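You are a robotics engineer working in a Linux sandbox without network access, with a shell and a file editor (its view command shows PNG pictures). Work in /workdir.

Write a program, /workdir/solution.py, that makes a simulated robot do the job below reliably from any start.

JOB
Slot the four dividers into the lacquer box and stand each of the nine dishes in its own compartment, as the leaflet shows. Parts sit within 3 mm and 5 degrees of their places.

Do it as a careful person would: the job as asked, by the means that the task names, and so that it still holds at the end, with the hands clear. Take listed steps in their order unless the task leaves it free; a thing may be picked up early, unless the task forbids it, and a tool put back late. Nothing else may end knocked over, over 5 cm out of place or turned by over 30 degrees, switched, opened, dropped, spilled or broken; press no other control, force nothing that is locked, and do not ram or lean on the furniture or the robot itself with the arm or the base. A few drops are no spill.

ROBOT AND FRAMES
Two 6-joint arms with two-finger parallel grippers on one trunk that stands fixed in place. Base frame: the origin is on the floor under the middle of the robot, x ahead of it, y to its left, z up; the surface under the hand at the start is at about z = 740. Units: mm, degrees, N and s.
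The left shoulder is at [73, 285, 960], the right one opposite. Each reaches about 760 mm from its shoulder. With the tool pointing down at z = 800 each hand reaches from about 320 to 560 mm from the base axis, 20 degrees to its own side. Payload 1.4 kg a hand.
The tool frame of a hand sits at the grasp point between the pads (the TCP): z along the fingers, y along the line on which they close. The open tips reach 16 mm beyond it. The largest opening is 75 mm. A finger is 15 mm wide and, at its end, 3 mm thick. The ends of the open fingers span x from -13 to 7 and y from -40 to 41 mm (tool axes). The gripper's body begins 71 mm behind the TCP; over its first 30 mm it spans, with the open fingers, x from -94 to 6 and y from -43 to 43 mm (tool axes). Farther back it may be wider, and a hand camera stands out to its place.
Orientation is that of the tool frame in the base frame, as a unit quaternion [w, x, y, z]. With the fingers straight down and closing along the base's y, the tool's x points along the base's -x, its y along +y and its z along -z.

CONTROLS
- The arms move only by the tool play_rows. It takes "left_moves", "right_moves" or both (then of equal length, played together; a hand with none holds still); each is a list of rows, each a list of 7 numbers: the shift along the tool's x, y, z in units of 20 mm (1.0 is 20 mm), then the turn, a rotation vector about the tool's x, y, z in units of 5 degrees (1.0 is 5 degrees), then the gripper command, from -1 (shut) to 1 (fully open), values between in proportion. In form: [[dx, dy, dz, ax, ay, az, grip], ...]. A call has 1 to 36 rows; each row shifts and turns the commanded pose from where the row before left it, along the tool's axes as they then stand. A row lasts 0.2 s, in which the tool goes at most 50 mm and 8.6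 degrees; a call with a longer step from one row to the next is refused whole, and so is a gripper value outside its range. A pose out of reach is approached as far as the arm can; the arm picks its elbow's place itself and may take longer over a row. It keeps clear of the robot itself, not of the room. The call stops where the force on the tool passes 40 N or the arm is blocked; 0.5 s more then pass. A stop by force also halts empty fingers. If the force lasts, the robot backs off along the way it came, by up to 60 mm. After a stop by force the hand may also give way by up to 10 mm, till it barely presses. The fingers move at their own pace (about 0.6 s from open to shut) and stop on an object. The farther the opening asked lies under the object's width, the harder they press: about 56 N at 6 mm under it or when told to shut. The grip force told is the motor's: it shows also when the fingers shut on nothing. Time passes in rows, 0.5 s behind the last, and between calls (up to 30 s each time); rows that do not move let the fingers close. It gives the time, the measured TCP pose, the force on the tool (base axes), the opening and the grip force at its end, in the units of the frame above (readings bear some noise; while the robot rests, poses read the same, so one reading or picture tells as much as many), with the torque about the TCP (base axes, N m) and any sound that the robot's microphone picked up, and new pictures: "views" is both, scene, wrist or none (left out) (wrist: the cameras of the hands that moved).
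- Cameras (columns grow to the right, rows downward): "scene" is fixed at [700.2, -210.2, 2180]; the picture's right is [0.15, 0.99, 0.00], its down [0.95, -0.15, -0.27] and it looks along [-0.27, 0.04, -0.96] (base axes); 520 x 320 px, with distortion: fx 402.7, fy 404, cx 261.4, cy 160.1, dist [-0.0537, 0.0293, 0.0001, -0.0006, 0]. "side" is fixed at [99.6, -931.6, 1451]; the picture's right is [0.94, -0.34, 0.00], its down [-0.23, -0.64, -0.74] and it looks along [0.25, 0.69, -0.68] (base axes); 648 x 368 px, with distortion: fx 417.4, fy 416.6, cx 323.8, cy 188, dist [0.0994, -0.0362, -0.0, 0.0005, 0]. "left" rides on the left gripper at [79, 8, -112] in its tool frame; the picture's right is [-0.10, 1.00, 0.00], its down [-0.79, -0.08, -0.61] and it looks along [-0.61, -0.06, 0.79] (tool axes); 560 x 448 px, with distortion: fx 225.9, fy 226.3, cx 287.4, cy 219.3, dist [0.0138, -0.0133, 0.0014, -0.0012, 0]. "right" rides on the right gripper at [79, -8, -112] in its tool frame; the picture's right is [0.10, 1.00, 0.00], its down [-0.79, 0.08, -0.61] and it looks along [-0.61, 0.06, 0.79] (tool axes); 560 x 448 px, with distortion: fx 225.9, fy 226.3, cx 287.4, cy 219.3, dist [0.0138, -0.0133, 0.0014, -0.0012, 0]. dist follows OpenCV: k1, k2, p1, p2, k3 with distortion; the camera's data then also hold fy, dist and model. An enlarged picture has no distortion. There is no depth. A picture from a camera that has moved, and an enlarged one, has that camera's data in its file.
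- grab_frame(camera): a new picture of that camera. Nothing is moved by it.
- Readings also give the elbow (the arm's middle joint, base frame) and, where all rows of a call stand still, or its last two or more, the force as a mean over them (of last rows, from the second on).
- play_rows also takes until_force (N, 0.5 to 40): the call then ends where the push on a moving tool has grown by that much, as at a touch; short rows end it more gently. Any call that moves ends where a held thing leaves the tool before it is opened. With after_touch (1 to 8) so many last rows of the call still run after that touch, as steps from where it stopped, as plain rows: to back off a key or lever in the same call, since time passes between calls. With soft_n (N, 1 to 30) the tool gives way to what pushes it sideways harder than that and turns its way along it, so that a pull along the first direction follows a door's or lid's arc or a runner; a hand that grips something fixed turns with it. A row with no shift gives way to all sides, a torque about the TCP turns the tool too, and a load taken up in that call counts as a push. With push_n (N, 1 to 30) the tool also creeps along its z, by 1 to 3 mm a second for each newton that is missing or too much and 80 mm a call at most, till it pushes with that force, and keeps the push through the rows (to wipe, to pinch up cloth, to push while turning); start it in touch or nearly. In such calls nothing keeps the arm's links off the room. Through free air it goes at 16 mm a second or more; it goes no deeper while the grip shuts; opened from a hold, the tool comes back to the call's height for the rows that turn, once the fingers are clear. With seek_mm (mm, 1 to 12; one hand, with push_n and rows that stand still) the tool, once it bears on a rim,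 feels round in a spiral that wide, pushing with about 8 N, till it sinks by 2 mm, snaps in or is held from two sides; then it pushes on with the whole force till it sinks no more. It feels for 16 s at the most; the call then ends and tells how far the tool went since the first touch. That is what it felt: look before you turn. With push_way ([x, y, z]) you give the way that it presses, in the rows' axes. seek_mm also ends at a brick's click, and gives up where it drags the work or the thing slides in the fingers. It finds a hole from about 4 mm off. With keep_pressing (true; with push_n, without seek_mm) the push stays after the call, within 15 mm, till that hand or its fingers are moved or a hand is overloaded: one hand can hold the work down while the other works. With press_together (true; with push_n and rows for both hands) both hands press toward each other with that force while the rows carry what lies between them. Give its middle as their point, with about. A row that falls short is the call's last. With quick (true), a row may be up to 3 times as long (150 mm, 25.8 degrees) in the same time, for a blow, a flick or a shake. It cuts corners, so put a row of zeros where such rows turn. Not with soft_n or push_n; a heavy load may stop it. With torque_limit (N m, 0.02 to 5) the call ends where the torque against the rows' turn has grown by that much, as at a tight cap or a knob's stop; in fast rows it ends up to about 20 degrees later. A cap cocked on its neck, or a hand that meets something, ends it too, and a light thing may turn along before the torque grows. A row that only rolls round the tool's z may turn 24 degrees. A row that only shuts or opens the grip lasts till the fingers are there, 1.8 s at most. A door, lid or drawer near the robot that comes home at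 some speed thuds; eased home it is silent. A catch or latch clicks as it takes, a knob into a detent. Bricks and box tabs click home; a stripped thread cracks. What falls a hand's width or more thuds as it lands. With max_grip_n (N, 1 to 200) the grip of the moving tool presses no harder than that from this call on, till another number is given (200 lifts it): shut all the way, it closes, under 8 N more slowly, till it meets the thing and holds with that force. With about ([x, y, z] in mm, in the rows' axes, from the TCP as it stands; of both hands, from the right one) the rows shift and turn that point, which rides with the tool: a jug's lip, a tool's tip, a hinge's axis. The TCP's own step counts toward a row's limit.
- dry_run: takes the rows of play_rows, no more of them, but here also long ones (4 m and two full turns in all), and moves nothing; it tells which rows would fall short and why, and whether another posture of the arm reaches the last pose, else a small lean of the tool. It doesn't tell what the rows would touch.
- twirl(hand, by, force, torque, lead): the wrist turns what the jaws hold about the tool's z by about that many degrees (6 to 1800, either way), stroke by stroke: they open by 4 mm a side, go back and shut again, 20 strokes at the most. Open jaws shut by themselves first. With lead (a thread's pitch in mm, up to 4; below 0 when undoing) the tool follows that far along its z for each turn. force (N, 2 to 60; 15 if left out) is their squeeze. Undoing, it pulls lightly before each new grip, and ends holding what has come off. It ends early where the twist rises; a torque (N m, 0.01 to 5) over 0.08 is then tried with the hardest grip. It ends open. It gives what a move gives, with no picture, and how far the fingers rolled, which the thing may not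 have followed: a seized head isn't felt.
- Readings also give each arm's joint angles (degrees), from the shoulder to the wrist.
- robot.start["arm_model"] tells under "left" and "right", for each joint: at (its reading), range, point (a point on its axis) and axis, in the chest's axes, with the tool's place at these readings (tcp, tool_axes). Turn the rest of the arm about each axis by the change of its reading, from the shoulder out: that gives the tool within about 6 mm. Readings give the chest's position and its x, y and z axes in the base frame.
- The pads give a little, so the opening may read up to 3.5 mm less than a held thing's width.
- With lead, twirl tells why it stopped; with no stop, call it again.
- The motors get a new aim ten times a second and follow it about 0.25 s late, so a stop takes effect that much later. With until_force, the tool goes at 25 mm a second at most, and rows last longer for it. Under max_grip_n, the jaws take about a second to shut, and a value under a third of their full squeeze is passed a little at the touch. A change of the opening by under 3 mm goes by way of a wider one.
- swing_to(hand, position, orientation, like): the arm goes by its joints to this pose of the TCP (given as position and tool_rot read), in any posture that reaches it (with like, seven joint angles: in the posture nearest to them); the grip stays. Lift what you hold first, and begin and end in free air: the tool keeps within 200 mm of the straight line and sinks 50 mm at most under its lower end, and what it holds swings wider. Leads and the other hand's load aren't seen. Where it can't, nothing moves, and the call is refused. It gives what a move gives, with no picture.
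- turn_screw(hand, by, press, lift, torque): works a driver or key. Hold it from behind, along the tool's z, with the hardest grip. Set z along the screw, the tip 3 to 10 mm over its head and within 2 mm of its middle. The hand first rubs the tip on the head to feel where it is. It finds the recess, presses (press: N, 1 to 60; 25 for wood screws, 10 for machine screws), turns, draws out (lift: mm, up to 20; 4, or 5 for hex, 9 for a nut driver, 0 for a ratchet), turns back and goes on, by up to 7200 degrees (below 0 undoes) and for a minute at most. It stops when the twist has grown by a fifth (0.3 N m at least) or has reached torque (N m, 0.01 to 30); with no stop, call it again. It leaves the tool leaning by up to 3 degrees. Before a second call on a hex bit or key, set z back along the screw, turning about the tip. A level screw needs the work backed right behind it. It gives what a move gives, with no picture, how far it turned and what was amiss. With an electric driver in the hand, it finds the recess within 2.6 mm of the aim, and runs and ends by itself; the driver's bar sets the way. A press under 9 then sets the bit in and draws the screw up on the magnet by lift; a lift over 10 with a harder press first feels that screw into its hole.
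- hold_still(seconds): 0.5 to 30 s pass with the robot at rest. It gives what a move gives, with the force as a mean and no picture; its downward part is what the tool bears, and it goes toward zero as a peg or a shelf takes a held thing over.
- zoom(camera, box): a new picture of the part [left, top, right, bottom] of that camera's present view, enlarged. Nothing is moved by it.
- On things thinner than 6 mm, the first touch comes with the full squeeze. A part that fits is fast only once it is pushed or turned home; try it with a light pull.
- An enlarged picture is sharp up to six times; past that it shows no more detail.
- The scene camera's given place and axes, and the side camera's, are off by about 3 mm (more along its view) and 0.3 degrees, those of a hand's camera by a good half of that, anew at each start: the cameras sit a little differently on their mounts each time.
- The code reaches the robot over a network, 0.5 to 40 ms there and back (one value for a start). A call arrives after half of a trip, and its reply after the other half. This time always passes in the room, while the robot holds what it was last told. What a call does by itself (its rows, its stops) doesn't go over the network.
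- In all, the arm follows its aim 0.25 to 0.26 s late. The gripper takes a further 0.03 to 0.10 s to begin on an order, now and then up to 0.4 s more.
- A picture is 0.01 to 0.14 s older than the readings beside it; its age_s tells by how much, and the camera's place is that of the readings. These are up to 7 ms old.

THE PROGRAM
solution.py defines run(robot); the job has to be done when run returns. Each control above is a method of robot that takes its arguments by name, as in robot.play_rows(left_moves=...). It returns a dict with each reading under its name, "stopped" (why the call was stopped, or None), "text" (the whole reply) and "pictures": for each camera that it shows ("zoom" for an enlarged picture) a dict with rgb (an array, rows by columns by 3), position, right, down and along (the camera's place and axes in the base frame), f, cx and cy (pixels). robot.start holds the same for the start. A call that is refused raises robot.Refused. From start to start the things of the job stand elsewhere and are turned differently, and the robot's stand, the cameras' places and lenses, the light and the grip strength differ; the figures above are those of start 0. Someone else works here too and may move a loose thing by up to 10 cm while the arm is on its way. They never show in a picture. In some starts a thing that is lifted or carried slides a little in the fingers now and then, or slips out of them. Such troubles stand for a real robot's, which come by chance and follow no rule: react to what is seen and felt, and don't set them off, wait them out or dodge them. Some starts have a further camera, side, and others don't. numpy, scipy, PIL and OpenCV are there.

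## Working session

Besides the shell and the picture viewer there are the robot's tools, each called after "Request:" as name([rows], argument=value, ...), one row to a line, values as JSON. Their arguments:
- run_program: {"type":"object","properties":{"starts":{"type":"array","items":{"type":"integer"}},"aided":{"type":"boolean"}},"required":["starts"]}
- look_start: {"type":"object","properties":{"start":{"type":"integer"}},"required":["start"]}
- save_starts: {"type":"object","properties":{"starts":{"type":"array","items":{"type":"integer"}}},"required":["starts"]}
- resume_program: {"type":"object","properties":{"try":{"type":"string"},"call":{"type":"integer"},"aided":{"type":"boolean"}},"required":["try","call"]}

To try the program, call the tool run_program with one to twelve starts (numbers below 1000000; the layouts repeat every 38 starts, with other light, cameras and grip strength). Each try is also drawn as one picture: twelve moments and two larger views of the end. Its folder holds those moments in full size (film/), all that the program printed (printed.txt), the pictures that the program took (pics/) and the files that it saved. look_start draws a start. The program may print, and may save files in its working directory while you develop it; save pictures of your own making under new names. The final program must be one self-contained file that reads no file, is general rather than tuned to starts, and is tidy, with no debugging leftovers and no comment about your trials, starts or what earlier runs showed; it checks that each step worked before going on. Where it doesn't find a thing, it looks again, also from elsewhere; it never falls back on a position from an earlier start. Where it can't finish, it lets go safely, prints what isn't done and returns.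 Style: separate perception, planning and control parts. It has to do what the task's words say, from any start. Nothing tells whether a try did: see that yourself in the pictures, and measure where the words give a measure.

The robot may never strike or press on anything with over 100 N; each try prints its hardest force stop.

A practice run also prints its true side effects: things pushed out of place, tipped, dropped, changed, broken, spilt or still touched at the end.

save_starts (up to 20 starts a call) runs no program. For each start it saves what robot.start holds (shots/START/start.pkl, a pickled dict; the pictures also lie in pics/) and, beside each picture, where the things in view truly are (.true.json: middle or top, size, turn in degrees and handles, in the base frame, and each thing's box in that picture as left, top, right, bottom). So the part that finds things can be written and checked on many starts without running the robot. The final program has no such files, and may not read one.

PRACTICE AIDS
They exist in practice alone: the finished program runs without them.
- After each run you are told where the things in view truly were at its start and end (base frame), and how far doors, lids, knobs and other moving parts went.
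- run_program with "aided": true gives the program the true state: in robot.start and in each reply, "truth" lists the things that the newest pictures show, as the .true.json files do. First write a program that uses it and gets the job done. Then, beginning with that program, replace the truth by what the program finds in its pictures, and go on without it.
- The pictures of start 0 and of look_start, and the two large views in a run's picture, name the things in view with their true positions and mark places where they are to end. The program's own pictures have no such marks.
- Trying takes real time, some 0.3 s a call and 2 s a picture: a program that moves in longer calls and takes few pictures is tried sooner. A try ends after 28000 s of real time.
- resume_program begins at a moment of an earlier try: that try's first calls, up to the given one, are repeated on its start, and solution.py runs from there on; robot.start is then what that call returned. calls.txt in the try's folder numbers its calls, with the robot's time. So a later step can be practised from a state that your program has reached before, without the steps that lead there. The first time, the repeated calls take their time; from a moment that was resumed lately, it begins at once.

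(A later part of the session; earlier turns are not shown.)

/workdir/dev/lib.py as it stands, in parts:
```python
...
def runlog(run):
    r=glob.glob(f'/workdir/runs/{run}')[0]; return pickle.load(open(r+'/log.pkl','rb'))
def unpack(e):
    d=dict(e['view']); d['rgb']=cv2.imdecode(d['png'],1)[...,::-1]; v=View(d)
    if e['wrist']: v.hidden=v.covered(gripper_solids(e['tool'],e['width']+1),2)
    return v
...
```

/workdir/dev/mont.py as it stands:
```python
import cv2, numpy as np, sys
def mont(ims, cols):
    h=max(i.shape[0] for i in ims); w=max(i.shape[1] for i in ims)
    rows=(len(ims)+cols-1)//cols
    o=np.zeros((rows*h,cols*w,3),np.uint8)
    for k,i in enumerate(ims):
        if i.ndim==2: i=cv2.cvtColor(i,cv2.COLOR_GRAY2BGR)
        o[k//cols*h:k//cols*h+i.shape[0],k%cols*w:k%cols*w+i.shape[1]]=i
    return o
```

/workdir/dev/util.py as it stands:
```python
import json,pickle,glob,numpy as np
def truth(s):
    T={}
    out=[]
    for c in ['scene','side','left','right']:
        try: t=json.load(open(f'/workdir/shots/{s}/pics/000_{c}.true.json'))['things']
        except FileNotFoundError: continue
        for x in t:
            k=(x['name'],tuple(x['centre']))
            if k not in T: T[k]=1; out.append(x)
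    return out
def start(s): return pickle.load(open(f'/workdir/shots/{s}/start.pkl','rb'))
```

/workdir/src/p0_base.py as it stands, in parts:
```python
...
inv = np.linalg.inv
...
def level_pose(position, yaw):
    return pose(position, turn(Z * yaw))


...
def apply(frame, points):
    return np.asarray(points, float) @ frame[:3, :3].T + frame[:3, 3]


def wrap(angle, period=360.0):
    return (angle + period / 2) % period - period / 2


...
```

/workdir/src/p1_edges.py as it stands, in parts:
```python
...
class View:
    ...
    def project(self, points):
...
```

```bash
cd /workdir; cat src/p1_edges.py src/p2_shapes.py; cat dev/trace.py
```

```text
# ======================================================================================================
# Perception: pictures, and shapes fitted to their edges
# ======================================================================================================

class View:
    """A picture with its camera. The pose is the given one until a better one is put in its place."""

    def __init__(self, picture):
        self.rgb = picture["rgb"].astype(np.float32)
        self.smooth = cv2.GaussianBlur(self.rgb, (0, 0), 0.7)
        self.size = np.array(self.rgb.shape[1::-1])
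        left, _, right = np.linalg.svd(np.column_stack([picture["right"], picture["down"], picture["along"]]))
        self.pose = self.given = pose(picture["position"], left @ right)
        self.focal = np.array([picture["f"], picture.get("fy", picture["f"])])
        self.centre = np.array([picture["cx"], picture["cy"]])
        self.distortion = np.asarray(picture.get("dist", np.zeros(5)), float)
        self.hidden = np.zeros(self.rgb.shape[:2], np.uint8)

    def project(self, points):
        local = (np.asarray(points, float) - self.pose[:3, 3]) @ self.pose[:3, :3]
        x, y = np.moveaxis(local[..., :2] / np.maximum(local[..., 2:], 0.5), -1, 0)
        k1, k2, p1, p2, k3 = self.distortion
        r2 = x * x + y * y
        gain = 1 + r2 * (k1 + r2 * (k2 + r2 * k3))
        bent = np.stack([x * gain + 2 * p1 * x * y + p2 * (r2 + 2 * x * x),
                         y * gain + 2 * p2 * x * y + p1 * (r2 + 2 * y * y)], -1)
        return np.where((r2 < 3)[..., None], bent, np.stack([x, y], -1)) * self.focal + self.centre

    def on_plane(self, pixels, height):
        """Where the rays through these pixels meet a level plane."""
        flat = (np.asarray(pixels, float).reshape(-1, 1, 2) - self.centre) / self.focal
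        flat = cv2.undistortPoints(flat, np.eye(3), self.distortion).reshape(-1, 2)
        rays = np.column_stack([flat, np.ones(len(flat))]) @ self.pose[:3, :3].T
        return self.pose[:3, 3] + rays * ((height - self.pose[2, 3]) / rays[:, 2:])

    def shows(self, pixels, hidden=None):
        inside = ((pixels >= 2) & (pixels <= self.size - 3)).all(-1)
        column, row = np.moveaxis(np.clip(np.rint(pixels), 0, self.size - 1).astype(int), -1, 0)
        return inside & ((self.hidden if hidden is None else hidden)[row, column] == 0)

    def colours(self, pixels, image=None):
        return cv2.remap(self.smooth if image is None else image, pixels.astype(np.float32), None,
                         cv2.INTER_LINEAR, borderMode=cv2.BORDER_REPLICATE)

    def pixels_per_mm(self, point):
        return self.focal[0] / max((point - self.pose[:3, 3]) @ self.pose[:3, 2], 60.0)

    def covered(self, solids, margin=3):
        """The hidden part of the picture, with these convex solids added to it."""
        mask = self.hidden.copy()
        for corners in solids:
            ahead = corners[(corners - self.pose[:3, 3]) @ self.pose[:3, 2] > 8]
            if len(ahead) > 2:
                outline = cv2.convexHull(np.rint(self.project(ahead)).astype(np.int32))
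                cv2.fillConvexPoly(mask, outline, 1)
                cv2.polylines(mask, [outline], True, 1, 2 * margin)
        return mask


# An edge sample is four vectors: its place, the edge's direction, the side toward which the colour measure
# grows, and that measure as weights on red, green and blue. ANY_CHANGE takes every change of colour.
REDNESS, BLUENESS, WOODINESS = np.array([1.0, -1.0, 0.0]), np.array([-0.6, 0.0, 1.0]), np.array([0.7, 0.0, -0.7])
LIGHTNESS, GLOW, ANY_CHANGE = np.array([0.0, 1.0, 0.0]), np.array([1.0, 0.0, 0.0]), np.zeros(3)


def edge_samples(places, along, toward, measure):
    return np.stack(np.broadcast_arrays(np.asarray(places, float), along, toward, measure), 1)


def edge_line(start, end, toward, measure, spacing=3.0):
    start, end = np.array(start, float), np.array(end, float)
    count = max(2, int(round(np.linalg.norm(end - start) / spacing)) + 1)
    return edge_samples(np.linspace(start, end, count), unit(end - start), toward, measure)


def moved_edges(frame, edges):
    result = edges.copy()
    result[:, :3] = edges[:, :3] @ frame[:3, :3].T
    result[:, 0] += frame[:3, 3]
    return result


@dataclass
class Fit:
    pose: np.ndarray
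    share: float        # of the edge samples in view, the part that lies on an edge of the picture
    count: int          # edge samples in view

    def holds(self, share, count=20):
        return self.share >= share and self.count >= count


def edge_candidates(view, pixels, normals, measures, reach, hidden, keep=5):
    """Offsets along each normal at which the picture has an edge of the right kind, and a weight for each."""
    steps = np.arange(-np.ceil(reach) - 1.5, np.ceil(reach) + 1.6, 0.5)
    across = pixels[:, None] + steps[:, None] * normals[:, None]
    beside = normals[:, None, ::-1] * [1, -1]
    profile = sum(view.colours(across + k * beside) for k in (-1, 0, 1)) / 3
    slope = profile[:, 4:] - profile[:, :-4]
    strength = np.where(measures.any(1)[:, None], np.einsum("nsc,nc->ns", slope, measures),
                        0.7 * np.linalg.norm(slope, axis=2))
    before, here, after = strength[:, :-2], strength[:, 1:-1], strength[:, 2:]
    peaks = np.where((here >= before) & (here > after) & view.shows(across[:, 3:-3], hidden), here, 0)
    offsets = steps[3:-3] + 0.25 * (before - after) / np.minimum(before - 2 * here + after, -1e-6) * (peaks > 0)
    best = np.argsort(-peaks, axis=1)[:, :keep]
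    peaks = np.maximum(np.take_along_axis(peaks, best, 1) - 3, 0)
    return np.take_along_axis(offsets, best, 1), peaks / (peaks + 8)


def anneal(starts, jacobian, offsets, weights, so_far, widths):
    """Pull each start onto the candidates by soft assignment; give the best step and each sample's support.

    Steps are in units of the guess's uncertainty, so the prior on the whole step is a unit normal.
    """
    steps = starts
    trust = min(1.0, 80 / len(jacobian))
    pairs = (jacobian[:, :, None] * jacobian[:, None]).reshape(len(jacobian), -1)
    for width in widths:
        near = weights * np.exp(-0.5 * ((offsets - (steps @ jacobian.T)[..., None]) / width) ** 2)
        near *= trust / width ** 2 / (near.sum(-1, keepdims=True) + 0.15)
        normal = (near.sum(-1) @ pairs).reshape(-1, 6, 6) + np.eye(6)
        steps = np.linalg.solve(normal, ((near * offsets).sum(-1) @ jacobian - so_far)[..., None])[..., 0]
    support = (weights * np.exp(-0.5 * ((offsets - (steps @ jacobian.T)[..., None]) / (1.5 * widths[-1])) ** 2)).max(-1)
    best = np.argmax(2 * trust * support.sum(1) - 0.5 * ((steps + so_far) ** 2).sum(1))
    return steps[best], support[best]


def fit_shape(view, outline, guess, doubt, pivot=None, hidden=None):
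    """Move a shape from its guessed pose onto the picture's edges.

    outline(eye) gives the shape's edge samples as seen from eye, both in the shape's frame. doubt tells how far
    the guess may be off, as a shift and a turn along the axes of pivot (the shape's own frame by default).
    """
    pivot = guess if pivot is None else pivot
    doubt, rest = np.asarray(doubt, float), inv(pivot) @ guess
    scatter = np.random.default_rng(0).normal(size=(48, 6)) * np.linspace(0, 1.6, 48)[:, None] ** 0.5
    state, result = np.zeros(6), Fit(guess, 0.0, 0)

    def placed(amounts):
        return pivot @ nudge(amounts * doubt) @ rest

    for spread in (1.0, 0.2, 0.0):
        frame = placed(state)
        edges = outline(apply(inv(frame), view.pose[:3, 3]))
        edges = edges[view.shows(view.project(apply(frame, edges[:, 0])), hidden)]
        if len(edges) < 6:
            return Fit(guess, 0.0, len(edges))
        places, along, toward, measures = edges.transpose(1, 0, 2)
        pixels = view.project(apply(frame, places))
        normals = unit(view.project(apply(frame, places + 0.1 * along)) - pixels)[:, ::-1] * [1, -1]
        normals *= np.sign(((view.project(apply(frame, places + 0.1 * toward)) - pixels) * normals).sum(1))[:, None]
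        jacobian = np.stack([((view.project(apply(placed(state + 0.01 * axis), places)) - pixels) * normals).sum(1)
                             for axis in np.eye(6)], 1) / 0.01
        unsure = spread * np.percentile(np.linalg.norm(jacobian, axis=1), 90)
        offsets, weights = edge_candidates(view, pixels, normals, measures, min(3 + 3 * unsure, 70), hidden)
        widths = np.geomspace(1 + 0.6 * unsure, 0.6 + 0.06 * unsure, 8 if spread else 4)
        step, support = anneal(scatter[:48 if spread else 1] * spread, jacobian, offsets, weights, state, widths)
        state = state + step
        result = Fit(placed(state), float(np.mean(support > 0.2)), len(edges))
    return result



def best_fit(view, outline, guesses, doubt):
    return max((fit_shape(view, outline, guess, doubt) for guess in guesses),
               key=lambda fit: fit.share, default=Fit(np.eye(4), 0.0, 0))
BAR_CONTRAST = {("plain", "tray"): WOODINESS, ("plain", "box"): LIGHTNESS,
                ("black", "tray"): -BLUENESS, ("black", "box"): -REDNESS}
BAR_BLOOM = {"plain": 0.1, "black": -0.03}      # a light thing looks a little wider than it is, a dark one narrower


def box_outline(eye, filled=()):
    """The rim and the slots, and the top edges of the dividers that are in; filled lists (kind, pose)."""
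    edges = []
    pieces = ((-113, -SLOT_AT - 7), (-SLOT_AT + 7, SLOT_AT - 7), (SLOT_AT + 7, 113))
    for quarter in range(4):
        wall = level_pose((0, 0, 0), 90 * quarter)
        lines = [edge_line((BOX_OUTER, -119, BOX_TOP), (BOX_OUTER, 119, BOX_TOP), X, LIGHTNESS, 4)
                 ] if eye @ wall[:3, 0] < BOX_OUTER else []
        lines += [edge_line((BOX_INNER, a, BOX_TOP), (BOX_INNER, b, BOX_TOP), -X, REDNESS, 4) for a, b in pieces]
        for slot in (-SLOT_AT, SLOT_AT):
            mouth = apply(wall, (BOX_LINER, slot, 0))
            free = all(abs(apply(inv(frame), mouth)[1]) > 5 for _, frame in filled)
            if free and BOX_LINER - eye @ wall[:3, 0] > 0.2 * eye[2]:
                lines += [edge_line((BOX_LINER, slot + side * SLOT_HALF, 10), (BOX_LINER, slot + side * SLOT_HALF, 25),
                                    side * Y, GLOW) for side in (-1, 1)]
        edges.append(moved_edges(wall, np.concatenate(lines)))
    for kind, frame in filled:
        across = apply(inv(frame), eye)[1]
        for side in (-1, 1):
            if kind == "plain" or side * across < BAR_SIDE:
                toward, measure = (-side * Y, LIGHTNESS) if kind == "plain" else (side * Y, REDNESS)
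                edges += [moved_edges(frame, edge_line((a, side * BAR_SIDE, BAR_TOP), (b, side * BAR_SIDE, BAR_TOP),
                                                       toward, measure, 4)) for a, b in pieces]
    return np.concatenate(edges)


def bar_outline(eye, kind, ground):
    """A divider's silhouette against the tray or the box, and the edges of its top face.

    Black lacquer mirrors the ground where it is seen at a grazing angle, and is as dark as its top where it is not.
    """
    contrast = BAR_CONTRAST[kind, ground]
    half, middle = np.array([BAR_HALF, BAR_SIDE + BAR_BLOOM[kind], BAR_TOP / 2]), Z * BAR_TOP / 2
    edges = []
    for first, second in itertools.combinations((X, -X, Y, -Y, -Z, Z), 2):
        along = np.cross(first, second)
        seen = [(eye - middle) @ face > half @ np.abs(face) for face in (first, second)]
        crease = all(seen) and second[2] > 0
        if along.any() and (seen[0] != seen[1] or crease):
            centre, reach = middle + half * (first + second), (half - 0.8) * along
            line = edge_line(centre - reach, centre + reach, -first if seen[1] else -second,
                             ANY_CHANGE if crease else contrast, np.abs(along) @ (2.5, 0.4, 1.5))
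            facing = unit(eye - line[:, 0]) @ (first if seen[0] else second)
            edges.append(line if kind == "plain" else line[facing < 0.35 if crease else facing > 0.15])
    edges = np.concatenate(edges)
    in_notch = (np.abs(np.abs(edges[:, 0, 0]) - SLOT_AT) < NOTCH_MOUTH) & ((edges[:, 0, 2] > 1) == (kind == "plain"))
    return edges[~in_notch]


def bar_ends_there(view, bar, kind, ground):
    """Whether the divider's colour stops at its near end. Its long edges fit as well when it lies farther along."""
    inside = np.linspace((3 - BAR_HALF, 0, BAR_TOP), (8 - BAR_HALF, 0, BAR_TOP), 5)
    end_face_shows = apply(inv(bar), view.pose[:3, 3])[0] < -BAR_HALF
    beyond = inside - 11 * X - Z * BAR_TOP * end_face_shows
    on, off = np.median(view.colours(view.project(apply(bar, np.stack([inside, beyond])))), 1)
    return (on - off) @ BAR_CONTRAST[kind, ground] > 12


def dish_outline(eye, sunk=False):
    """Both edges of a dish's rim, as far as the food leaves them free, and its silhouette unless it is sunk in the box."""
    outward = circle(72)
    along, ahead = np.cross(Z, outward), outward @ eye

    def arc(radius, height, shown):
        return edge_samples(outward * radius + Z * height, along, outward - Z, ANY_CHANGE)[shown]

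    steepness = (eye[2] - DISH_RIM) / (np.hypot(*eye[:2]) + 1)
    behind = -ahead / (np.hypot(*eye[:2]) + 1)
    edges = [arc(DISH_RADIUS, DISH_RIM, behind < 0.6 * steepness), arc(DISH_MOUTH, DISH_RIM, behind < 0.4 * steepness - 0.1)]
    (hip_radius, hip_height), (foot_radius, foot_height) = DISH_HIP, DISH_FOOT
    if not sunk:
        foot = outward * foot_radius + Z * foot_height
        past_hip = np.linalg.norm((foot + (eye - foot) * (hip_height - foot_height) / (eye[2] - foot_height))[:, :2], axis=1)
        edges += [arc(*DISH_HIP, ahead > DISH_RADIUS + 0.2 * eye[2]), arc(*DISH_FOOT, (past_hip > hip_radius + 1) & (behind < -0.3))]
    if steepness < 1.7:
        for side in (-1, 1):
            flank = turn(Z * side * np.degrees(np.arccos(DISH_RADIUS / np.hypot(*eye[:2])))) @ unit(eye * [1, 1, 0])
            top, hip = flank * DISH_RADIUS + Z * DISH_RIM, flank * hip_radius + Z * hip_height
            edges.append(edge_line(top, (top + hip) / 2 if sunk else hip, flank, ANY_CHANGE, 2.2)[1:])
    return np.concatenate(edges)


def leaflet_outline(eye):
    up = turn(Y * LEAFLET_LEAN) @ Z * LEAFLET_LENGTH
    sides = [edge_line(side * LEAFLET_HALF, side * LEAFLET_HALF + up, -side, Z, 6) for side in (Y, -Y)]
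    return np.concatenate(sides + [edge_line(-Y * LEAFLET_HALF, Y * LEAFLET_HALF, unit(up), Z, 6)])


def cuboid(low, high):
    return np.array([[x, y, z] for x in (low[0], high[0]) for y in (low[1], high[1]) for z in (low[2], high[2])], float)


BAR_HULL = cuboid((-BAR_HALF, -BAR_SIDE, 0), (BAR_HALF, BAR_SIDE, BAR_TOP))
DISH_HULL = np.concatenate([circle(16) * DISH_RADIUS + Z * height for height in (2, DISH_RIM)])


def finger_sections(opening, side):
    """The corners of each section of one finger, in the tool's frame."""
    return np.array([[(x, side * (opening / 2 + y), z) for x in (back, FINGER_FRONT) for y in (0, thickness)]
                     for z, back, thickness in FINGER])


def gripper_solids(tool, opening):
    solids = [cuboid((-95, -45, -100), (8, 45, -55))]
    for side in (-1, 1):
        sections = finger_sections(opening, side)
        solids += [np.concatenate(pair) for pair in zip(sections, sections[1:])]
    return [apply(tool, solid) for solid in solids]


def finger_outline(eye, opening):
    """The fingers' silhouette as the hand's own camera sees it, in the tool's frame."""
    inner = [(-9, 0.56, 13), (-16, 0.61, 6), (-24.3, 1.17, -2), (-33.5, 2.13, -10), (-45, 3.32, -20)]
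    outer = [(FINGER_FRONT, y, z) for y, z in
             ((2.8, 13), (4.13, 6), (5.61, -2), (6.9, -10), (10.52, -20), (14.81, -30), (18.9, -40))]
    chains = [(np.array(chain) + Y * opening / 2) * (1, side, 1) for side in (-1, 1) for chain in (inner, outer)]
    return np.concatenate([edge_samples(np.linspace(a, b, 5, endpoint=False), unit(b - a), Y, ANY_CHANGE)
                           for chain in chains for a, b in zip(chain, chain[1:])])


import pickle, sys, traceback
np.set_printoptions(precision=2,suppress=True,linewidth=200)
LOG=[]; STATE={'truth':[],'calls':0}
def packed(v):
    r,d,a,p=v.pose[:3].T
    return dict(png=cv2.imencode('.jpg',v.rgb.clip(0,255).astype(np.uint8)[...,::-1],[cv2.IMWRITE_JPEG_QUALITY,98,cv2.IMWRITE_JPEG_SAMPLING_FACTOR,cv2.IMWRITE_JPEG_SAMPLING_FACTOR_444])[1],position=p,right=r,down=d,along=a,f=v.focal[0],fy=v.focal[1],cx=v.centre[0],cy=v.centre[1],dist=v.distortion)
class Spy:
    def __init__(s,r): s.r=r; s.start=r.start; s.Refused=r.Refused
    def __getattr__(s,n):
        def f(**k):
            STATE['calls']+=1
            r=getattr(s.r,n)(**k)
            if n in('grab_frame','zoom'): STATE['truth']=r.get('truth',[])
            odd={a:b for a,b in r.items() if 'sound' in a or 'hear' in a or 'micro' in a}
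            if odd or r.get('stopped'): print('   !!',STATE['calls'],odd,r.get('stopped'))
            return r
        return f
def wrapm(cls,name,before=None,after=None):
    g=getattr(cls,name,None)
    if g is None: return
    def f(self,*a,**k):
        if before: before(self,*a,**k)
        r=g(self,*a,**k)
        if after: after(self,r,*a,**k)
        return r
    setattr(cls,name,f)
def _view(self,v,*a,**k):
    J=STATE['job']; A=self if isinstance(self,Arm) else J.arm; v.index=len(LOG)
    LOG.append(dict(view=packed(v),wrist=isinstance(self,Arm),side=A.side,tool=A.tool,joints=A.joints,width=A.width,truth=STATE['truth'],held=J.load and J.load.pose,fits=[],call=STATE['calls'],filled=list(J.layout.filled),dishes=dict(J.layout.dishes),box=J.layout.box,racked=list(J.layout.racked),leaflet=J.layout.leaflet,errors={s:m.errors for s,m in J.models.items()}))
wrapm(Arm,'look',after=_view); wrapm(Arm,'look_closer',after=_view); wrapm(Job,'table_view',after=_view); wrapm(Job,'box_view',after=_view)
_fit=fit_shape
def fit_shape(view,outline,guess,doubt,pivot=None,hidden=None):
    f=_fit(view,outline,guess,doubt,pivot,hidden); n=getattr(outline,'func',outline).__name__; kw=getattr(outline,'keywords',{})
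    if hasattr(view,'index'):
        e=LOG[view.index]; e['fits'].append(dict(name=n,kw=pickle.loads(pickle.dumps(kw)),guess=guess,doubt=doubt,pivot=pivot,pose=f.pose,share=f.share,hidden=cv2.imencode('.png',view.hidden if hidden is None else hidden)[1] if e['wrist'] else None))
        P=guess if pivot is None else pivot
        if e['wrist']: print('   #%d c%d %s %.2f/%d'%(view.index,e['call'],n[:-8],f.share,f.count),twist(np.eye(4),inv(P)@f.pose@inv(guess)@P))
    return f
def _st0(self,*a,**k): STATE['q']=self.joints
def _st1(self,r,goal,focus=np.eye(4),*a,**k): print('      step',self.joints-STATE['q'],'miss',self.miss(goal,focus),'F',self.force.round())
wrapm(Arm,'step',_st0,_st1)
wrapm(Arm,'grip',after=lambda s,r,o,*a,**k:print('   grip',o,'->',s.width))
wrapm(Job,'calibrate',after=lambda s,r:[print('CAL',m.side,len(m.sightings),m.errors) for m in s.models.values()])
wrapm(Arm,'feel_along',_st0,lambda s,r,goals,focus,*a:_st1(s,r,goals[-1],focus))
def _mv(m): return m and '%s lean %d cost %.1f firm %d yaw %d at %s via %s'%(m.side,round(np.degrees(np.arcsin(m.grasp.tool[0,2]))),m.cost,m.grasp.firm,yaw_of(m.pick.spin),apply(m.grasp.tool,8*Z),None if m.stopover is None else m.stopover[:3,3])
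def wrapf(name,after):
    g=globals()[name]
    def f(*a,**k):
        r=g(*a,**k); after(r,*a,**k); return r
    globals()[name]=f
wrapf('plan_bar',lambda r,*a:print(' PLAN',_mv(r))); wrapf('plan_dish',lambda r,*a:print(' PLAN',_mv(r)))
for _n in ('fetch_bar','fetch_dish','deliver_bar','deliver_dish','inspect_bar'):
    wrapm(Job,_n,before=lambda s,k,*a,_n=_n:print(_n.upper(),k,'c%d'%STATE['calls']))
wrapm(Job,'insert_bar',after=lambda s,r,*a:print(' INSERTED',r))
def _off(L,n): o=inv(L.box@CELLS[n])@L.dishes[n]; return '%s %s %.1f'%(n,o[:3,3],tilt_of(o))
def _true(n):
    T={t['name']:t for t in STATE['truth']}
    if n+' dish' not in T or 'lacquer box' not in T: return ''
    b=T['lacquer box']; return 'true %s'%(apply(inv(level_pose(b['centre'],wrap(b['yaw'],90))@CELLS[n]),T[n+' dish']['centre'])[:2])
wrapm(Job,'deliver_dish',after=lambda s,r,n:print(' STOOD',_off(s.layout,n),_true(n)))
wrapm(Job,'survey',after=lambda s,r:print('SURVEY #%d c%d box'%(len(LOG)-1,STATE['calls']),s.layout.box[:2,3],'%.1f'%yaw_of(s.layout.box),'bars',len(s.layout.racked),'+',len(s.layout.filled),'dishes',len(s.layout.dishes),'placed',len(s.layout.placed),'leaflet',s.layout.leaflet is not None,*['|'+n[:4]+str((inv(s.layout.box@CELLS[n])@d)[:2,3].round(1)) for n,d in s.layout.dishes.items() if s.layout.in_box(d[:3,3])]))
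def _save(s,*a):
    import copy
    STATE.setdefault('saves',{})[STATE['calls']]=copy.deepcopy(dict(layout=vars(s.layout),side=s.arm.side,arms={k:dict({a:b for a,b in vars(A).items() if a not in('robot','model')},model=vars(A.model)) for k,A in s.arms.items()}))
wrapm(Job,'fetch_bar',before=_save); wrapm(Job,'fetch_dish',before=_save)
wrapm(Job,'__init__',before=lambda s,*a:STATE.update(job=s))
wrapm(Trouble,'__init__',before=lambda s,*a:print('TROUBLE c%d'%STATE['calls'],a[0][:100],STATE['job'].arm.tool[:3,3].round(),STATE['job'].arm.width))
_run=run
def run(robot):
    try: _run(Spy(robot))
    except Exception: traceback.print_exc(file=sys.stdout)
    pickle.dump(LOG,open('log.pkl','wb'))
    pickle.dump(STATE.get('saves'),open('saves.pkl','wb'))
    print(' '*3000)
```

```bash
cd /workdir; cat dev/lib.py; cat dev/show.py; cat dev/ed.py
```

```text
import glob,sys,pickle,json,time
sys.path.insert(0,'/workdir/dev')
from mont import mont
import util
for _f in sorted(glob.glob('/workdir/src/p*.py')): exec(compile(open(_f).read(),_f,'exec'))
np.set_printoptions(precision=2,suppress=True,linewidth=180)
def rpose(r,s):
    q=r[s+'_tool_rot']; return pose(r[s+'_position'],Rotation.from_quat(list(q[1:])+[q[0]]).as_matrix())
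def draw(view,sets,mask=None,scale=1):
    im=np.ascontiguousarray(view.rgb[...,::-1].astype(np.uint8))
    if mask is not None: im[cv2.morphologyEx(mask,cv2.MORPH_GRADIENT,np.ones((2,2)))>0]=(255,0,255)
    im=cv2.resize(im,None,fx=scale,fy=scale,interpolation=cv2.INTER_CUBIC)
    for (fn,T),col in zip(sets,[(0,255,0),(255,255,0),(0,255,255),(255,0,0)]*9):
        p=view.project(apply(T,fn(apply(inv(T),view.pose[:3,3]))[:,0])); p=p[view.shows(p)]
        for u in (p+.5)*scale-.5: cv2.circle(im,tuple(np.round(u*8).astype(int)),4,col,-1,cv2.LINE_AA,3)
    return im
def load(f):
    d=json.load(open(f[:-4]+'.json')); d['rgb']=cv2.imread(f)[...,::-1]; return d
def truths(run):
    L=pickle.load(open(run+'/log.pkl','rb')); return L
def surveys():
    import os
    for r in sorted(glob.glob('/workdir/runs/010_*')+glob.glob('/workdir/runs/008_*')):
        s=int(r.split('start')[1]); f=f'/workdir/dev/cache/mosaic{s}.pkl'
        if not os.path.exists(f):
            L=pickle.load(open(r+'/log.pkl','rb')); v=stitched(View(L['scene']),[View(t) for t in L['tiles']],3)
            os.makedirs('/workdir/dev/cache',exist_ok=True); pickle.dump(packed(v),open(f,'wb'))
        yield s,View(pickle.load(open(f,'rb'))),util.truth(s)
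def packed(v):
    r,d,a,p=v.pose[:3].T
    return dict(rgb=v.rgb.clip(0,255).astype(np.uint8),position=p,right=r,down=d,along=a,f=v.focal[0],fy=v.focal[1],cx=v.centre[0],cy=v.centre[1],dist=v.distortion)
def runlog(run):
    r=glob.glob(f'/workdir/runs/{run}')[0]; return pickle.load(open(r+'/log.pkl','rb'))
def unpack(e):
    d=dict(e['view']); d['rgb']=cv2.imdecode(d['png'],1)[...,::-1]; v=View(d)
    if e['wrist']: v.hidden=v.covered(gripper_solids(e['tool'],e['width']+1),2)
    return v
def shown(e,scale=1,marks=True):
    v=unpack(e); im=draw(v,[(partial(globals()[f['name']],**f['kw']),f['pose']) for f in e['fits'][-(3 if e['wrist'] else 40):] if f['name'] in globals() and marks],None,scale); return im
# show.py run idx,idx,... [scale] [x0,y0,x1,y1] [nomarks]
from lib import *
L=runlog(sys.argv[1]); sc=float(sys.argv[3]) if len(sys.argv)>3 else 1
b=[int(int(x)*sc) for x in (sys.argv[4] if len(sys.argv)>4 else '0,0,560,330').split(',')]
ims=[]
for i in map(int,sys.argv[2].split(',')):
    im=np.ascontiguousarray(shown(L[i],sc,len(sys.argv)<6)[b[1]:b[3],b[0]:b[2]]); cv2.putText(im,str(i),(3,15),0,.5,(255,255,255)); ims.append(im)
cv2.imwrite('/workdir/dev/a.png',mont(ims,max(1,min(len(ims),1700//ims[0].shape[1]))))
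def sub(f,a,b,n=1):
    f='/workdir/'+f if '/' in f else __import__('glob').glob('/workdir/src/'+f+'*.py')[0]
    s=open(f).read(); assert s.count(a)>=1,(f,a)
    assert n==0 or s.count(a)==n,(f,a,s.count(a))
    open(f,'w').write(s.replace(a,b))
def between(f,a,b,new):
    f='/workdir/'+f if '/' in f else __import__('glob').glob('/workdir/src/'+f+'*.py')[0]
    s=open(f).read(); i=s.index(a); j=len(s) if b is None else s.index(b,i+1); open(f,'w').write(s[:i]+new+s[j:])
```

```bash
cd /workdir; awk '/FETCH_DISH egg/{f=1} f' runs/023_start44/printed.txt | head -75 | cut -c1-220
```

```text
FETCH_DISH egg roll c233
 PLAN right lean 15 cost 6.5 firm 1 yaw 9 at [ 0.  0. 26.] via None
   #73 c238 dish 0.17/151 [-8.44 -0.89 -1.87  0.1  -0.26 -0.  ]
TROUBLE c238 the hand's camera does not show the egg roll dish where it was [ 526. -235.  824.] 63.4
Setback: the hand's camera does not show the egg roll dish where it was
SURVEY #74 c252 box [420.97 -42.91] -4.6 bars 0 + 4 dishes 9 placed 1 leaflet True |blac[0.7 0.3]
FETCH_DISH egg roll c252
 PLAN right lean 15 cost 6.7 firm 1 yaw 29 at [ 0.  0. 26.] via None
   #75 c254 dish 0.95/149 [ 0.42  1.08 -0.37 -0.18 -0.57 -0.  ]
      step [ 0.44  3.1  -0.08 -1.8  -0.61 -0.2 ] miss [-0.68 -0.46 -1.79  0.37  1.44  0.08] F [ 0.  0. -1.]
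      step [-0.1   2.51  3.71 -7.28  0.31 -0.02] miss [-0.9  -0.11 -2.65  0.17  0.36  0.04] F [ 0.  0. -2.]
      step [ 0.   -0.13 -0.01 -0.   -0.03 -0.6 ] miss [-0.47  0.09 -1.71  0.25  0.25 -0.54] F [ 0.  0. -1.]
   #76 c258 dish 0.93/139 [ 1.21  0.23 -0.91 -0.12  0.19  0.  ]
   grip 0 -> 50.2
      step [-0.   -5.12 -4.08  9.01  0.    0.49] miss [-0.22 -0.56  0.3  -0.08  0.11 -0.02] F [ 1.  0. -0.]
DELIVER_DISH egg roll c260
   !! 261 {} stopped in row 16 (right hand): the held thing left the tool; the commanded pose is now the measured one
TROUBLE c261 the right arm was stopped: stopped in row 16 (right hand): the held thing left the tool; the command [499. -53. 831.] 18.6
Setback: the right arm was stopped: stopped in row 16 (right hand): the held thing left the tool; the commanded pose is now the measured one
SURVEY #77 c274 box [420.97 -42.94] -4.6 bars 0 + 4 dishes 8 placed 1 leaflet True |blac[0.7 0.3]
FETCH_DISH egg roll c274
TROUBLE c274 the egg roll dish is not to be seen [  18. -496.  971.] 0.0
Setback: the egg roll dish is not to be seen
SURVEY #78 c286 box [420.97 -42.92] -4.6 bars 0 + 4 dishes 8 placed 1 leaflet True |blac[0.7 0.3]
FETCH_DISH egg roll c286
TROUBLE c286 the egg roll dish is not to be seen [  21. -490.  975.] 0.0
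Setback: the egg roll dish is not to be seen
SURVEY #79 c297 box [420.96 -42.92] -4.6 bars 0 + 4 dishes 8 placed 1 leaflet True |blac[0.7 0.3]
FETCH_DISH egg roll c297
TROUBLE c297 the egg roll dish is not to be seen [  23. -483.  981.] 0.0
Setback: the egg roll dish is not to be seen
SURVEY #80 c308 box [420.96 -42.92] -4.6 bars 0 + 4 dishes 8 placed 1 leaflet True |blac[0.7 0.3]
FETCH_DISH egg roll c308
TROUBLE c308 the egg roll dish is not to be seen [  25. -476.  986.] 0.0
Setback: the egg roll dish is not to be seen
SURVEY #81 c320 box [420.97 -42.93] -4.6 bars 0 + 4 dishes 8 placed 1 leaflet True |blac[0.7 0.3]
FETCH_DISH egg roll c320
TROUBLE c320 the egg roll dish is not to be seen [  19. -497.  969.] 0.0
Setback: the egg roll dish is not to be seen
SURVEY #82 c332 box [420.97 -42.93] -4.6 bars 0 + 4 dishes 8 placed 1 leaflet True |blac[0.7 0.3]
FETCH_DISH egg roll c332
TROUBLE c332 the egg roll dish is not to be seen [  22. -490.  976.] 0.0
Setback: the egg roll dish is not to be seen
Not in place: egg roll dish, kelp roll dish, fish cake dish, prawn dish, chestnut dish, lotus root dish, salmon roe dish, carrot dish
                                                                                                                                                                                                                            
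```

```bash
cd /workdir/dev; cat > t30.py <<'E'
from lib import *
ims=[]
for run,name in (('023_start44','egg roll dish'),('023_start56','salmon roe dish')):
    L=runlog(run); e=[x for x in L if not x['wrist']][-1]
    t=[t for t in e['truth'] if t['name']==name]; print(t)
    v=unpack(e); p=v.project(np.array(t[0]['centre'])).astype(int)
    im=v.rgb[p[1]-70:p[1]+70,p[0]-70:p[0]+70,::-1].astype(np.uint8); ims.append(cv2.resize(im,None,fx=5,fy=5,interpolation=cv2.INTER_CUBIC))
cv2.imwrite('a.png',mont(ims,2))
E
python3 t30.py; grep -h "left the tool" ../runs/0*/printed.txt | grep TROUBLE | wc -l; ls ../runs/023_start44 ../runs/023_start44/film
```

```text
[{'name': 'egg roll dish', 'centre': [493.0, -122.0, 772.0], 'size': [51.0, 51.0, 40.0], 'yaw': 180.0, 'tilt': 89, 'foot_top_z': [742.0, 802.0]}]
[{'name': 'salmon roe dish', 'centre': [280.0, -109.0, 772.0], 'size': [51.0, 51.0, 40.0], 'yaw': 84.0, 'tilt': 89, 'foot_top_z': [738.0, 806.0]}]
12
../runs/023_start44:
calls.txt
film
film.png
log.pkl
pics
printed.txt
saves.pkl
solution.py

../runs/023_start44/film:
00_0s.png
01_37s.png
02_69s.png
03_113s.png
04_147s.png
05_189s.png
06_255s.png
07_321s.png
08_403s.png
09_485s.png
10_537s.png
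11_560s.png
```

View /workdir/dev/a.png

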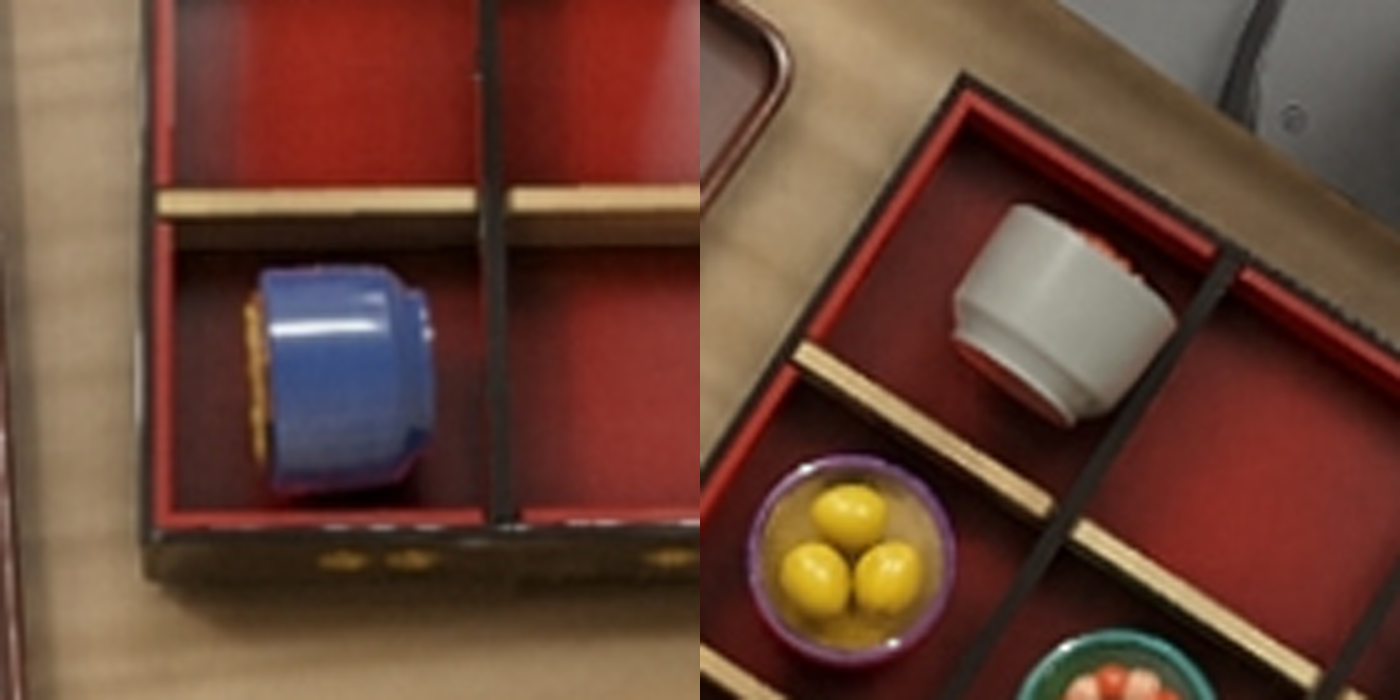

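```bash
cd /workdir/dev; cat > t31.py <<'E'
from lib import *
import re
nl=0
for r in sorted(glob.glob('/workdir/runs/0*')):
    if len(sys.argv)>1 and r.split('/')[-1][:3]<sys.argv[1]: continue
    try: lines=open(r+'/printed.txt').read().split('\n')
    except: continue
    L=None; n=sum(l.startswith('DELIVER_DISH') for l in lines); nl+=n
    for i,l in enumerate(lines):
        if l.startswith(('DELIVER_','FETCH_')): name=' '.join(l.split()[1:-1]); 
        if l.startswith('TROUBLE') and 'left the tool' in l:
            c=int(l.split()[1][1:]); L=L or runlog(r.split('/')[-1])
            e=[x for x in L if not x['wrist'] and x['call']>c]
            t=[t for t in e[0]['truth'] if t['name'].startswith(name)] if e else None
            b=[t for t in e[0]['truth'] if t['name']=='lacquer box'] if e else None
            print(r[-11:],name,c,re.findall(r'row \d+',l),l[l.rfind('['):],t and [(x['centre'],x.get('tilt')) for x in t], b and t and apply(inv(level_pose(b[0]['centre'],wrap(b[0]['yaw'],90))),t[0]['centre']))
print(nl)
E
python3 t31.py; grep -c DELIVER_DISH ../runs/0*/printed.txt | grep -v ":0" | wc -l
```

```text
017_start41 egg roll 362 ['row 9'] e [([498.0, 10.0, 767.0], 0)] [83.36  4.64 12.  ]
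017_start50 egg roll 296 ['row 15'] e [([487.0, -144.0, 771.0], 25)] [   9.63 -150.85   16.  ]
018_start41 egg roll 36 ['row 9'] e [([494.0, 9.0, 767.0], 0)] [79.31  3.85 12.  ]
018_start41 egg roll 418 ['row 10'] e [([499.0, 11.0, 767.0], 0)] [84.41  5.59 12.  ]
018_start41 egg roll 528 ['row 11'] e [([493.0, 10.0, 767.0], 0)] [78.36  4.91 12.  ]
020_start60 lotus root 424 ['row 9'] [444.  79. 831.] 20.3 [([451.0, 79.0, 767.0], 0)] [-81.  78.  12.]
020_start66 prawn 342 ['row 11'] [ 270. -280.  822.] 20.6 [([276.0, -280.0, 760.0], 0)] [-119.79 -237.33    5.  ]
020_start70 black bean 208 ['row 9'] [441. -45. 834.] 20.7 [([443.0, -39.0, 767.0], 0)] [-76.15 -83.5   12.  ]
023_start44 egg roll 261 ['row 16'] [499. -53. 831.] 18.6 [([493.0, -122.0, 772.0], 89)] [ 83.53 -76.36  17.  ]
023_start56 chestnut 335 ['row 11'] [ 430. -179.  833.] 20.3 [([491.0, -250.0, 764.0], 0)] [ 123.56 -215.44    9.  ]
023_start56 salmon roe 410 ['row 13'] [288. -70. 829.] 20.0 [([280.0, -109.0, 772.0], 89)] [-82.39 -67.17  17.  ]
023_start60 egg roll 307 ['row 11'] [ 659. -198.  830.] 18.5 [([669.0, -196.0, 764.0], 0)] [ 138. -196.    9.]
262
23
```

```bash
cd /workdir; echo "== 53"; awk '/FETCH_DISH chestnut/{f=1} f' runs/023_start53/printed.txt | head -45 | cut -c1-200; echo "== 72"; awk '/FETCH_DISH fish/{f=1} f' runs/023_start72/printed.txt | grep -v SURVEY | head -24 | cut -c1-200; grep CAL runs/023_start72/printed.txt runs/023_start53/printed.txt runs/023_start73/printed.txt runs/023_start65/printed.txt
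```

```text
== 53
FETCH_DISH chestnut c289
 PLAN None
 PLAN right lean -25 cost 12.7 firm 1 yaw 0 at [ 0.  0. 26.] via [ 268.81 -228.36  742.  ]
   #94 c291 dish 0.64/144 [-4.6  -3.58 -5.54 -0.05  0.15  0.  ]
      step [-0.88  3.89  2.86 -6.22 -0.4   1.1 ] miss [-1.89 -0.59  0.68  0.17  0.19  0.3 ] F [-1. -0. -0.]
      step [ 0.08  6.91  0.03 -6.79 -0.02 -0.3 ] miss [0.52 0.01 0.17 0.01 0.33 0.12] F [1. 0. 0.]
   #95 c294 dish 0.49/137 [ 0.04  1.45 -0.01 -0.12 -0.    0.  ]
TROUBLE c294 the hand's camera does not show the chestnut dish where it was [ 177. -271.  770.] 63.1
Setback: the hand's camera does not show the chestnut dish where it was
SURVEY #96 c308 box [346.09 -47.49] -3.1 bars 0 + 4 dishes 9 placed 5 leaflet True |blac[-0.1 -2. ] |egg [ 0.1 -1.6] |praw[-1.1 -0.7] |fish[-0.5 -2.7] |kelp[-1.4 -0.2]
FETCH_DISH chestnut c308
 PLAN None
 PLAN right lean -25 cost 14.8 firm 1 yaw 9 at [ 0.  0. 26.] via [ 296. -244.  742.]
   #97 c311 dish 0.67/144 [-4.89 -3.04 -4.74  0.    0.21 -0.  ]
TROUBLE c312 the right arm was stopped: row 5 (row 5: the arm would meet the robot's body; short by 6.0 mm and 0. [ 179. -270.  813.] 63.1
Setback: the right arm was stopped: row 5 (row 5: the arm would meet the robot's body; short by 6.0 mm and 0.0 degrees)
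SURVEY #98 c326 box [346.09 -47.49] -3.1 bars 0 + 4 dishes 9 placed 5 leaflet True |blac[-0.1 -2. ] |egg [ 0.1 -1.6] |praw[-1.2 -0.7] |fish[-0.5 -2.7] |kelp[-1.4 -0.2]
FETCH_DISH chestnut c326
 PLAN None
 PLAN right lean -25 cost 15.6 firm 1 yaw -9 at [ 0.  0. 26.] via [ 288. -244.  742.]
   #99 c329 dish 0.62/144 [-4.46 -4.2  -4.8  -0.03  0.15 -0.  ]
TROUBLE c330 the right arm was stopped: row 2 (row 2: the arm would meet the robot's body; short by 4.0 mm and 0. [ 180. -269.  824.] 63.1
Setback: the right arm was stopped: row 2 (row 2: the arm would meet the robot's body; short by 4.0 mm and 0.0 degrees)
Setback: it found no way there; nothing moved
Setback: it found no way there; nothing moved
Setback: it found no way there; nothing moved
Setback: it found no way there; nothing moved
Setback: it found no way there; nothing moved
Setback: it found no way there; nothing moved
Setback: it found no way there; nothing moved
Setback: it found no way there; nothing moved
Setback: it found no way there; nothing moved
Setback: it found no way there; nothing moved
Setback: it found no way there; nothing moved
Not in place: chestnut dish, lotus root dish, salmon roe dish, carrot dish
                                                                                                                                                                                                        
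== 72
FETCH_DISH fish cake c266
 PLAN None
 PLAN right lean 64 cost 38.4 firm 0 yaw -19 at [-6.88  0.   38.2 ] via [ 620. -500.  742.]
   #87 c268 dish 0.88/160 [11.23 -2.81 -2.91 -0.31  1.21 -0.  ]
TROUBLE c268 the right arm cannot reach there [ 734. -510.  835.] 63.2
Setback: the right arm cannot reach there
FETCH_DISH fish cake c282
 PLAN None
 PLAN right lean 64 cost 40.1 firm 0 yaw -9 at [-6.88  0.   38.2 ] via [ 612. -500.  742.]
   #89 c285 dish 0.39/160 [18.62 -4.85  2.18 -0.57 -0.3   0.  ]
TROUBLE c285 the hand's camera does not show the fish cake dish where it was [ 735. -509.  835.] 63.2
Setback: the hand's camera does not show the fish cake dish where it was
FETCH_DISH fish cake c299
 PLAN None
 PLAN right lean 64 cost 42.3 firm 0 yaw -19 at [-6.88  0.   38.2 ] via [ 608. -500.  742.]
   #91 c302 dish 0.93/158 [11.28 -2.74 -2.89 -0.29  1.    0.  ]
TROUBLE c302 the right arm cannot reach there [ 734. -509.  824.] 63.2
Setback: the right arm cannot reach there
FETCH_DISH fish cake c316
 PLAN None
 PLAN right lean 64 cost 43.8 firm 0 yaw -9 at [-6.88  0.   38.2 ] via [ 608. -500.  742.]
   #93 c319 dish 0.93/159 [14.6  -6.58 -2.59 -0.45  0.95  0.  ]
TROUBLE c319 the right arm cannot reach there [ 736. -513.  835.] 63.2
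Setback: the right arm cannot reach there
runs/023_start72/printed.txt:CAL right 8 [  0.56   0.43  -0.85  -3.72  -0.76  -1.21 -23.7   -2.41   0.62   0.67  -0.08   0.17  -0.08   0.09   0.03]
runs/023_start72/printed.txt:CAL left 8 [-0.09  0.2   0.42  0.63  0.77 -1.92 -0.94  1.92 -0.73  0.14 -0.08 -0.11  0.04  0.02  0.04]
runs/023_start53/printed.txt:CAL right 8 [  0.07  -0.76   0.9   -4.39  -1.51   1.19 -17.74   3.88  -1.27  -1.31   0.19  -0.44  -0.03   0.12  -0.03]
runs/023_start53/printed.txt:CAL left 8 [-0.12 -0.21  0.95  2.91  0.67  0.18 12.66 -1.47 -3.42 -0.84 -0.1  -0.25  0.08  0.12 -0.  ]
runs/023_start73/printed.txt:CAL right 7 [-0.72  0.29  0.2   1.99  2.17 -2.48  5.68 -4.61 -1.18  0.08  0.77 -0.47 -0.12  0.14  0.02]
runs/023_start73/printed.txt:CAL left 7 [-0.87  0.84  0.15 -1.15  0.86  5.81 -3.69  6.83  3.32 -0.01  0.07 -0.74  0.04 -0.15 -0.08]
runs/023_start65/printed.txt:CAL right 8 [-0.42  0.02  0.09  1.8  -0.16 -0.42  3.2   5.   -3.68 -1.36  0.53 -0.63 -0.33  0.38 -0.01]
runs/023_start65/printed.txt:CAL left 8 [ 0.06  0.6   0.87  1.52  1.01 -0.95  8.15  1.79  0.63  0.33 -0.32 -0.3   0.25  0.15  0.03]
```

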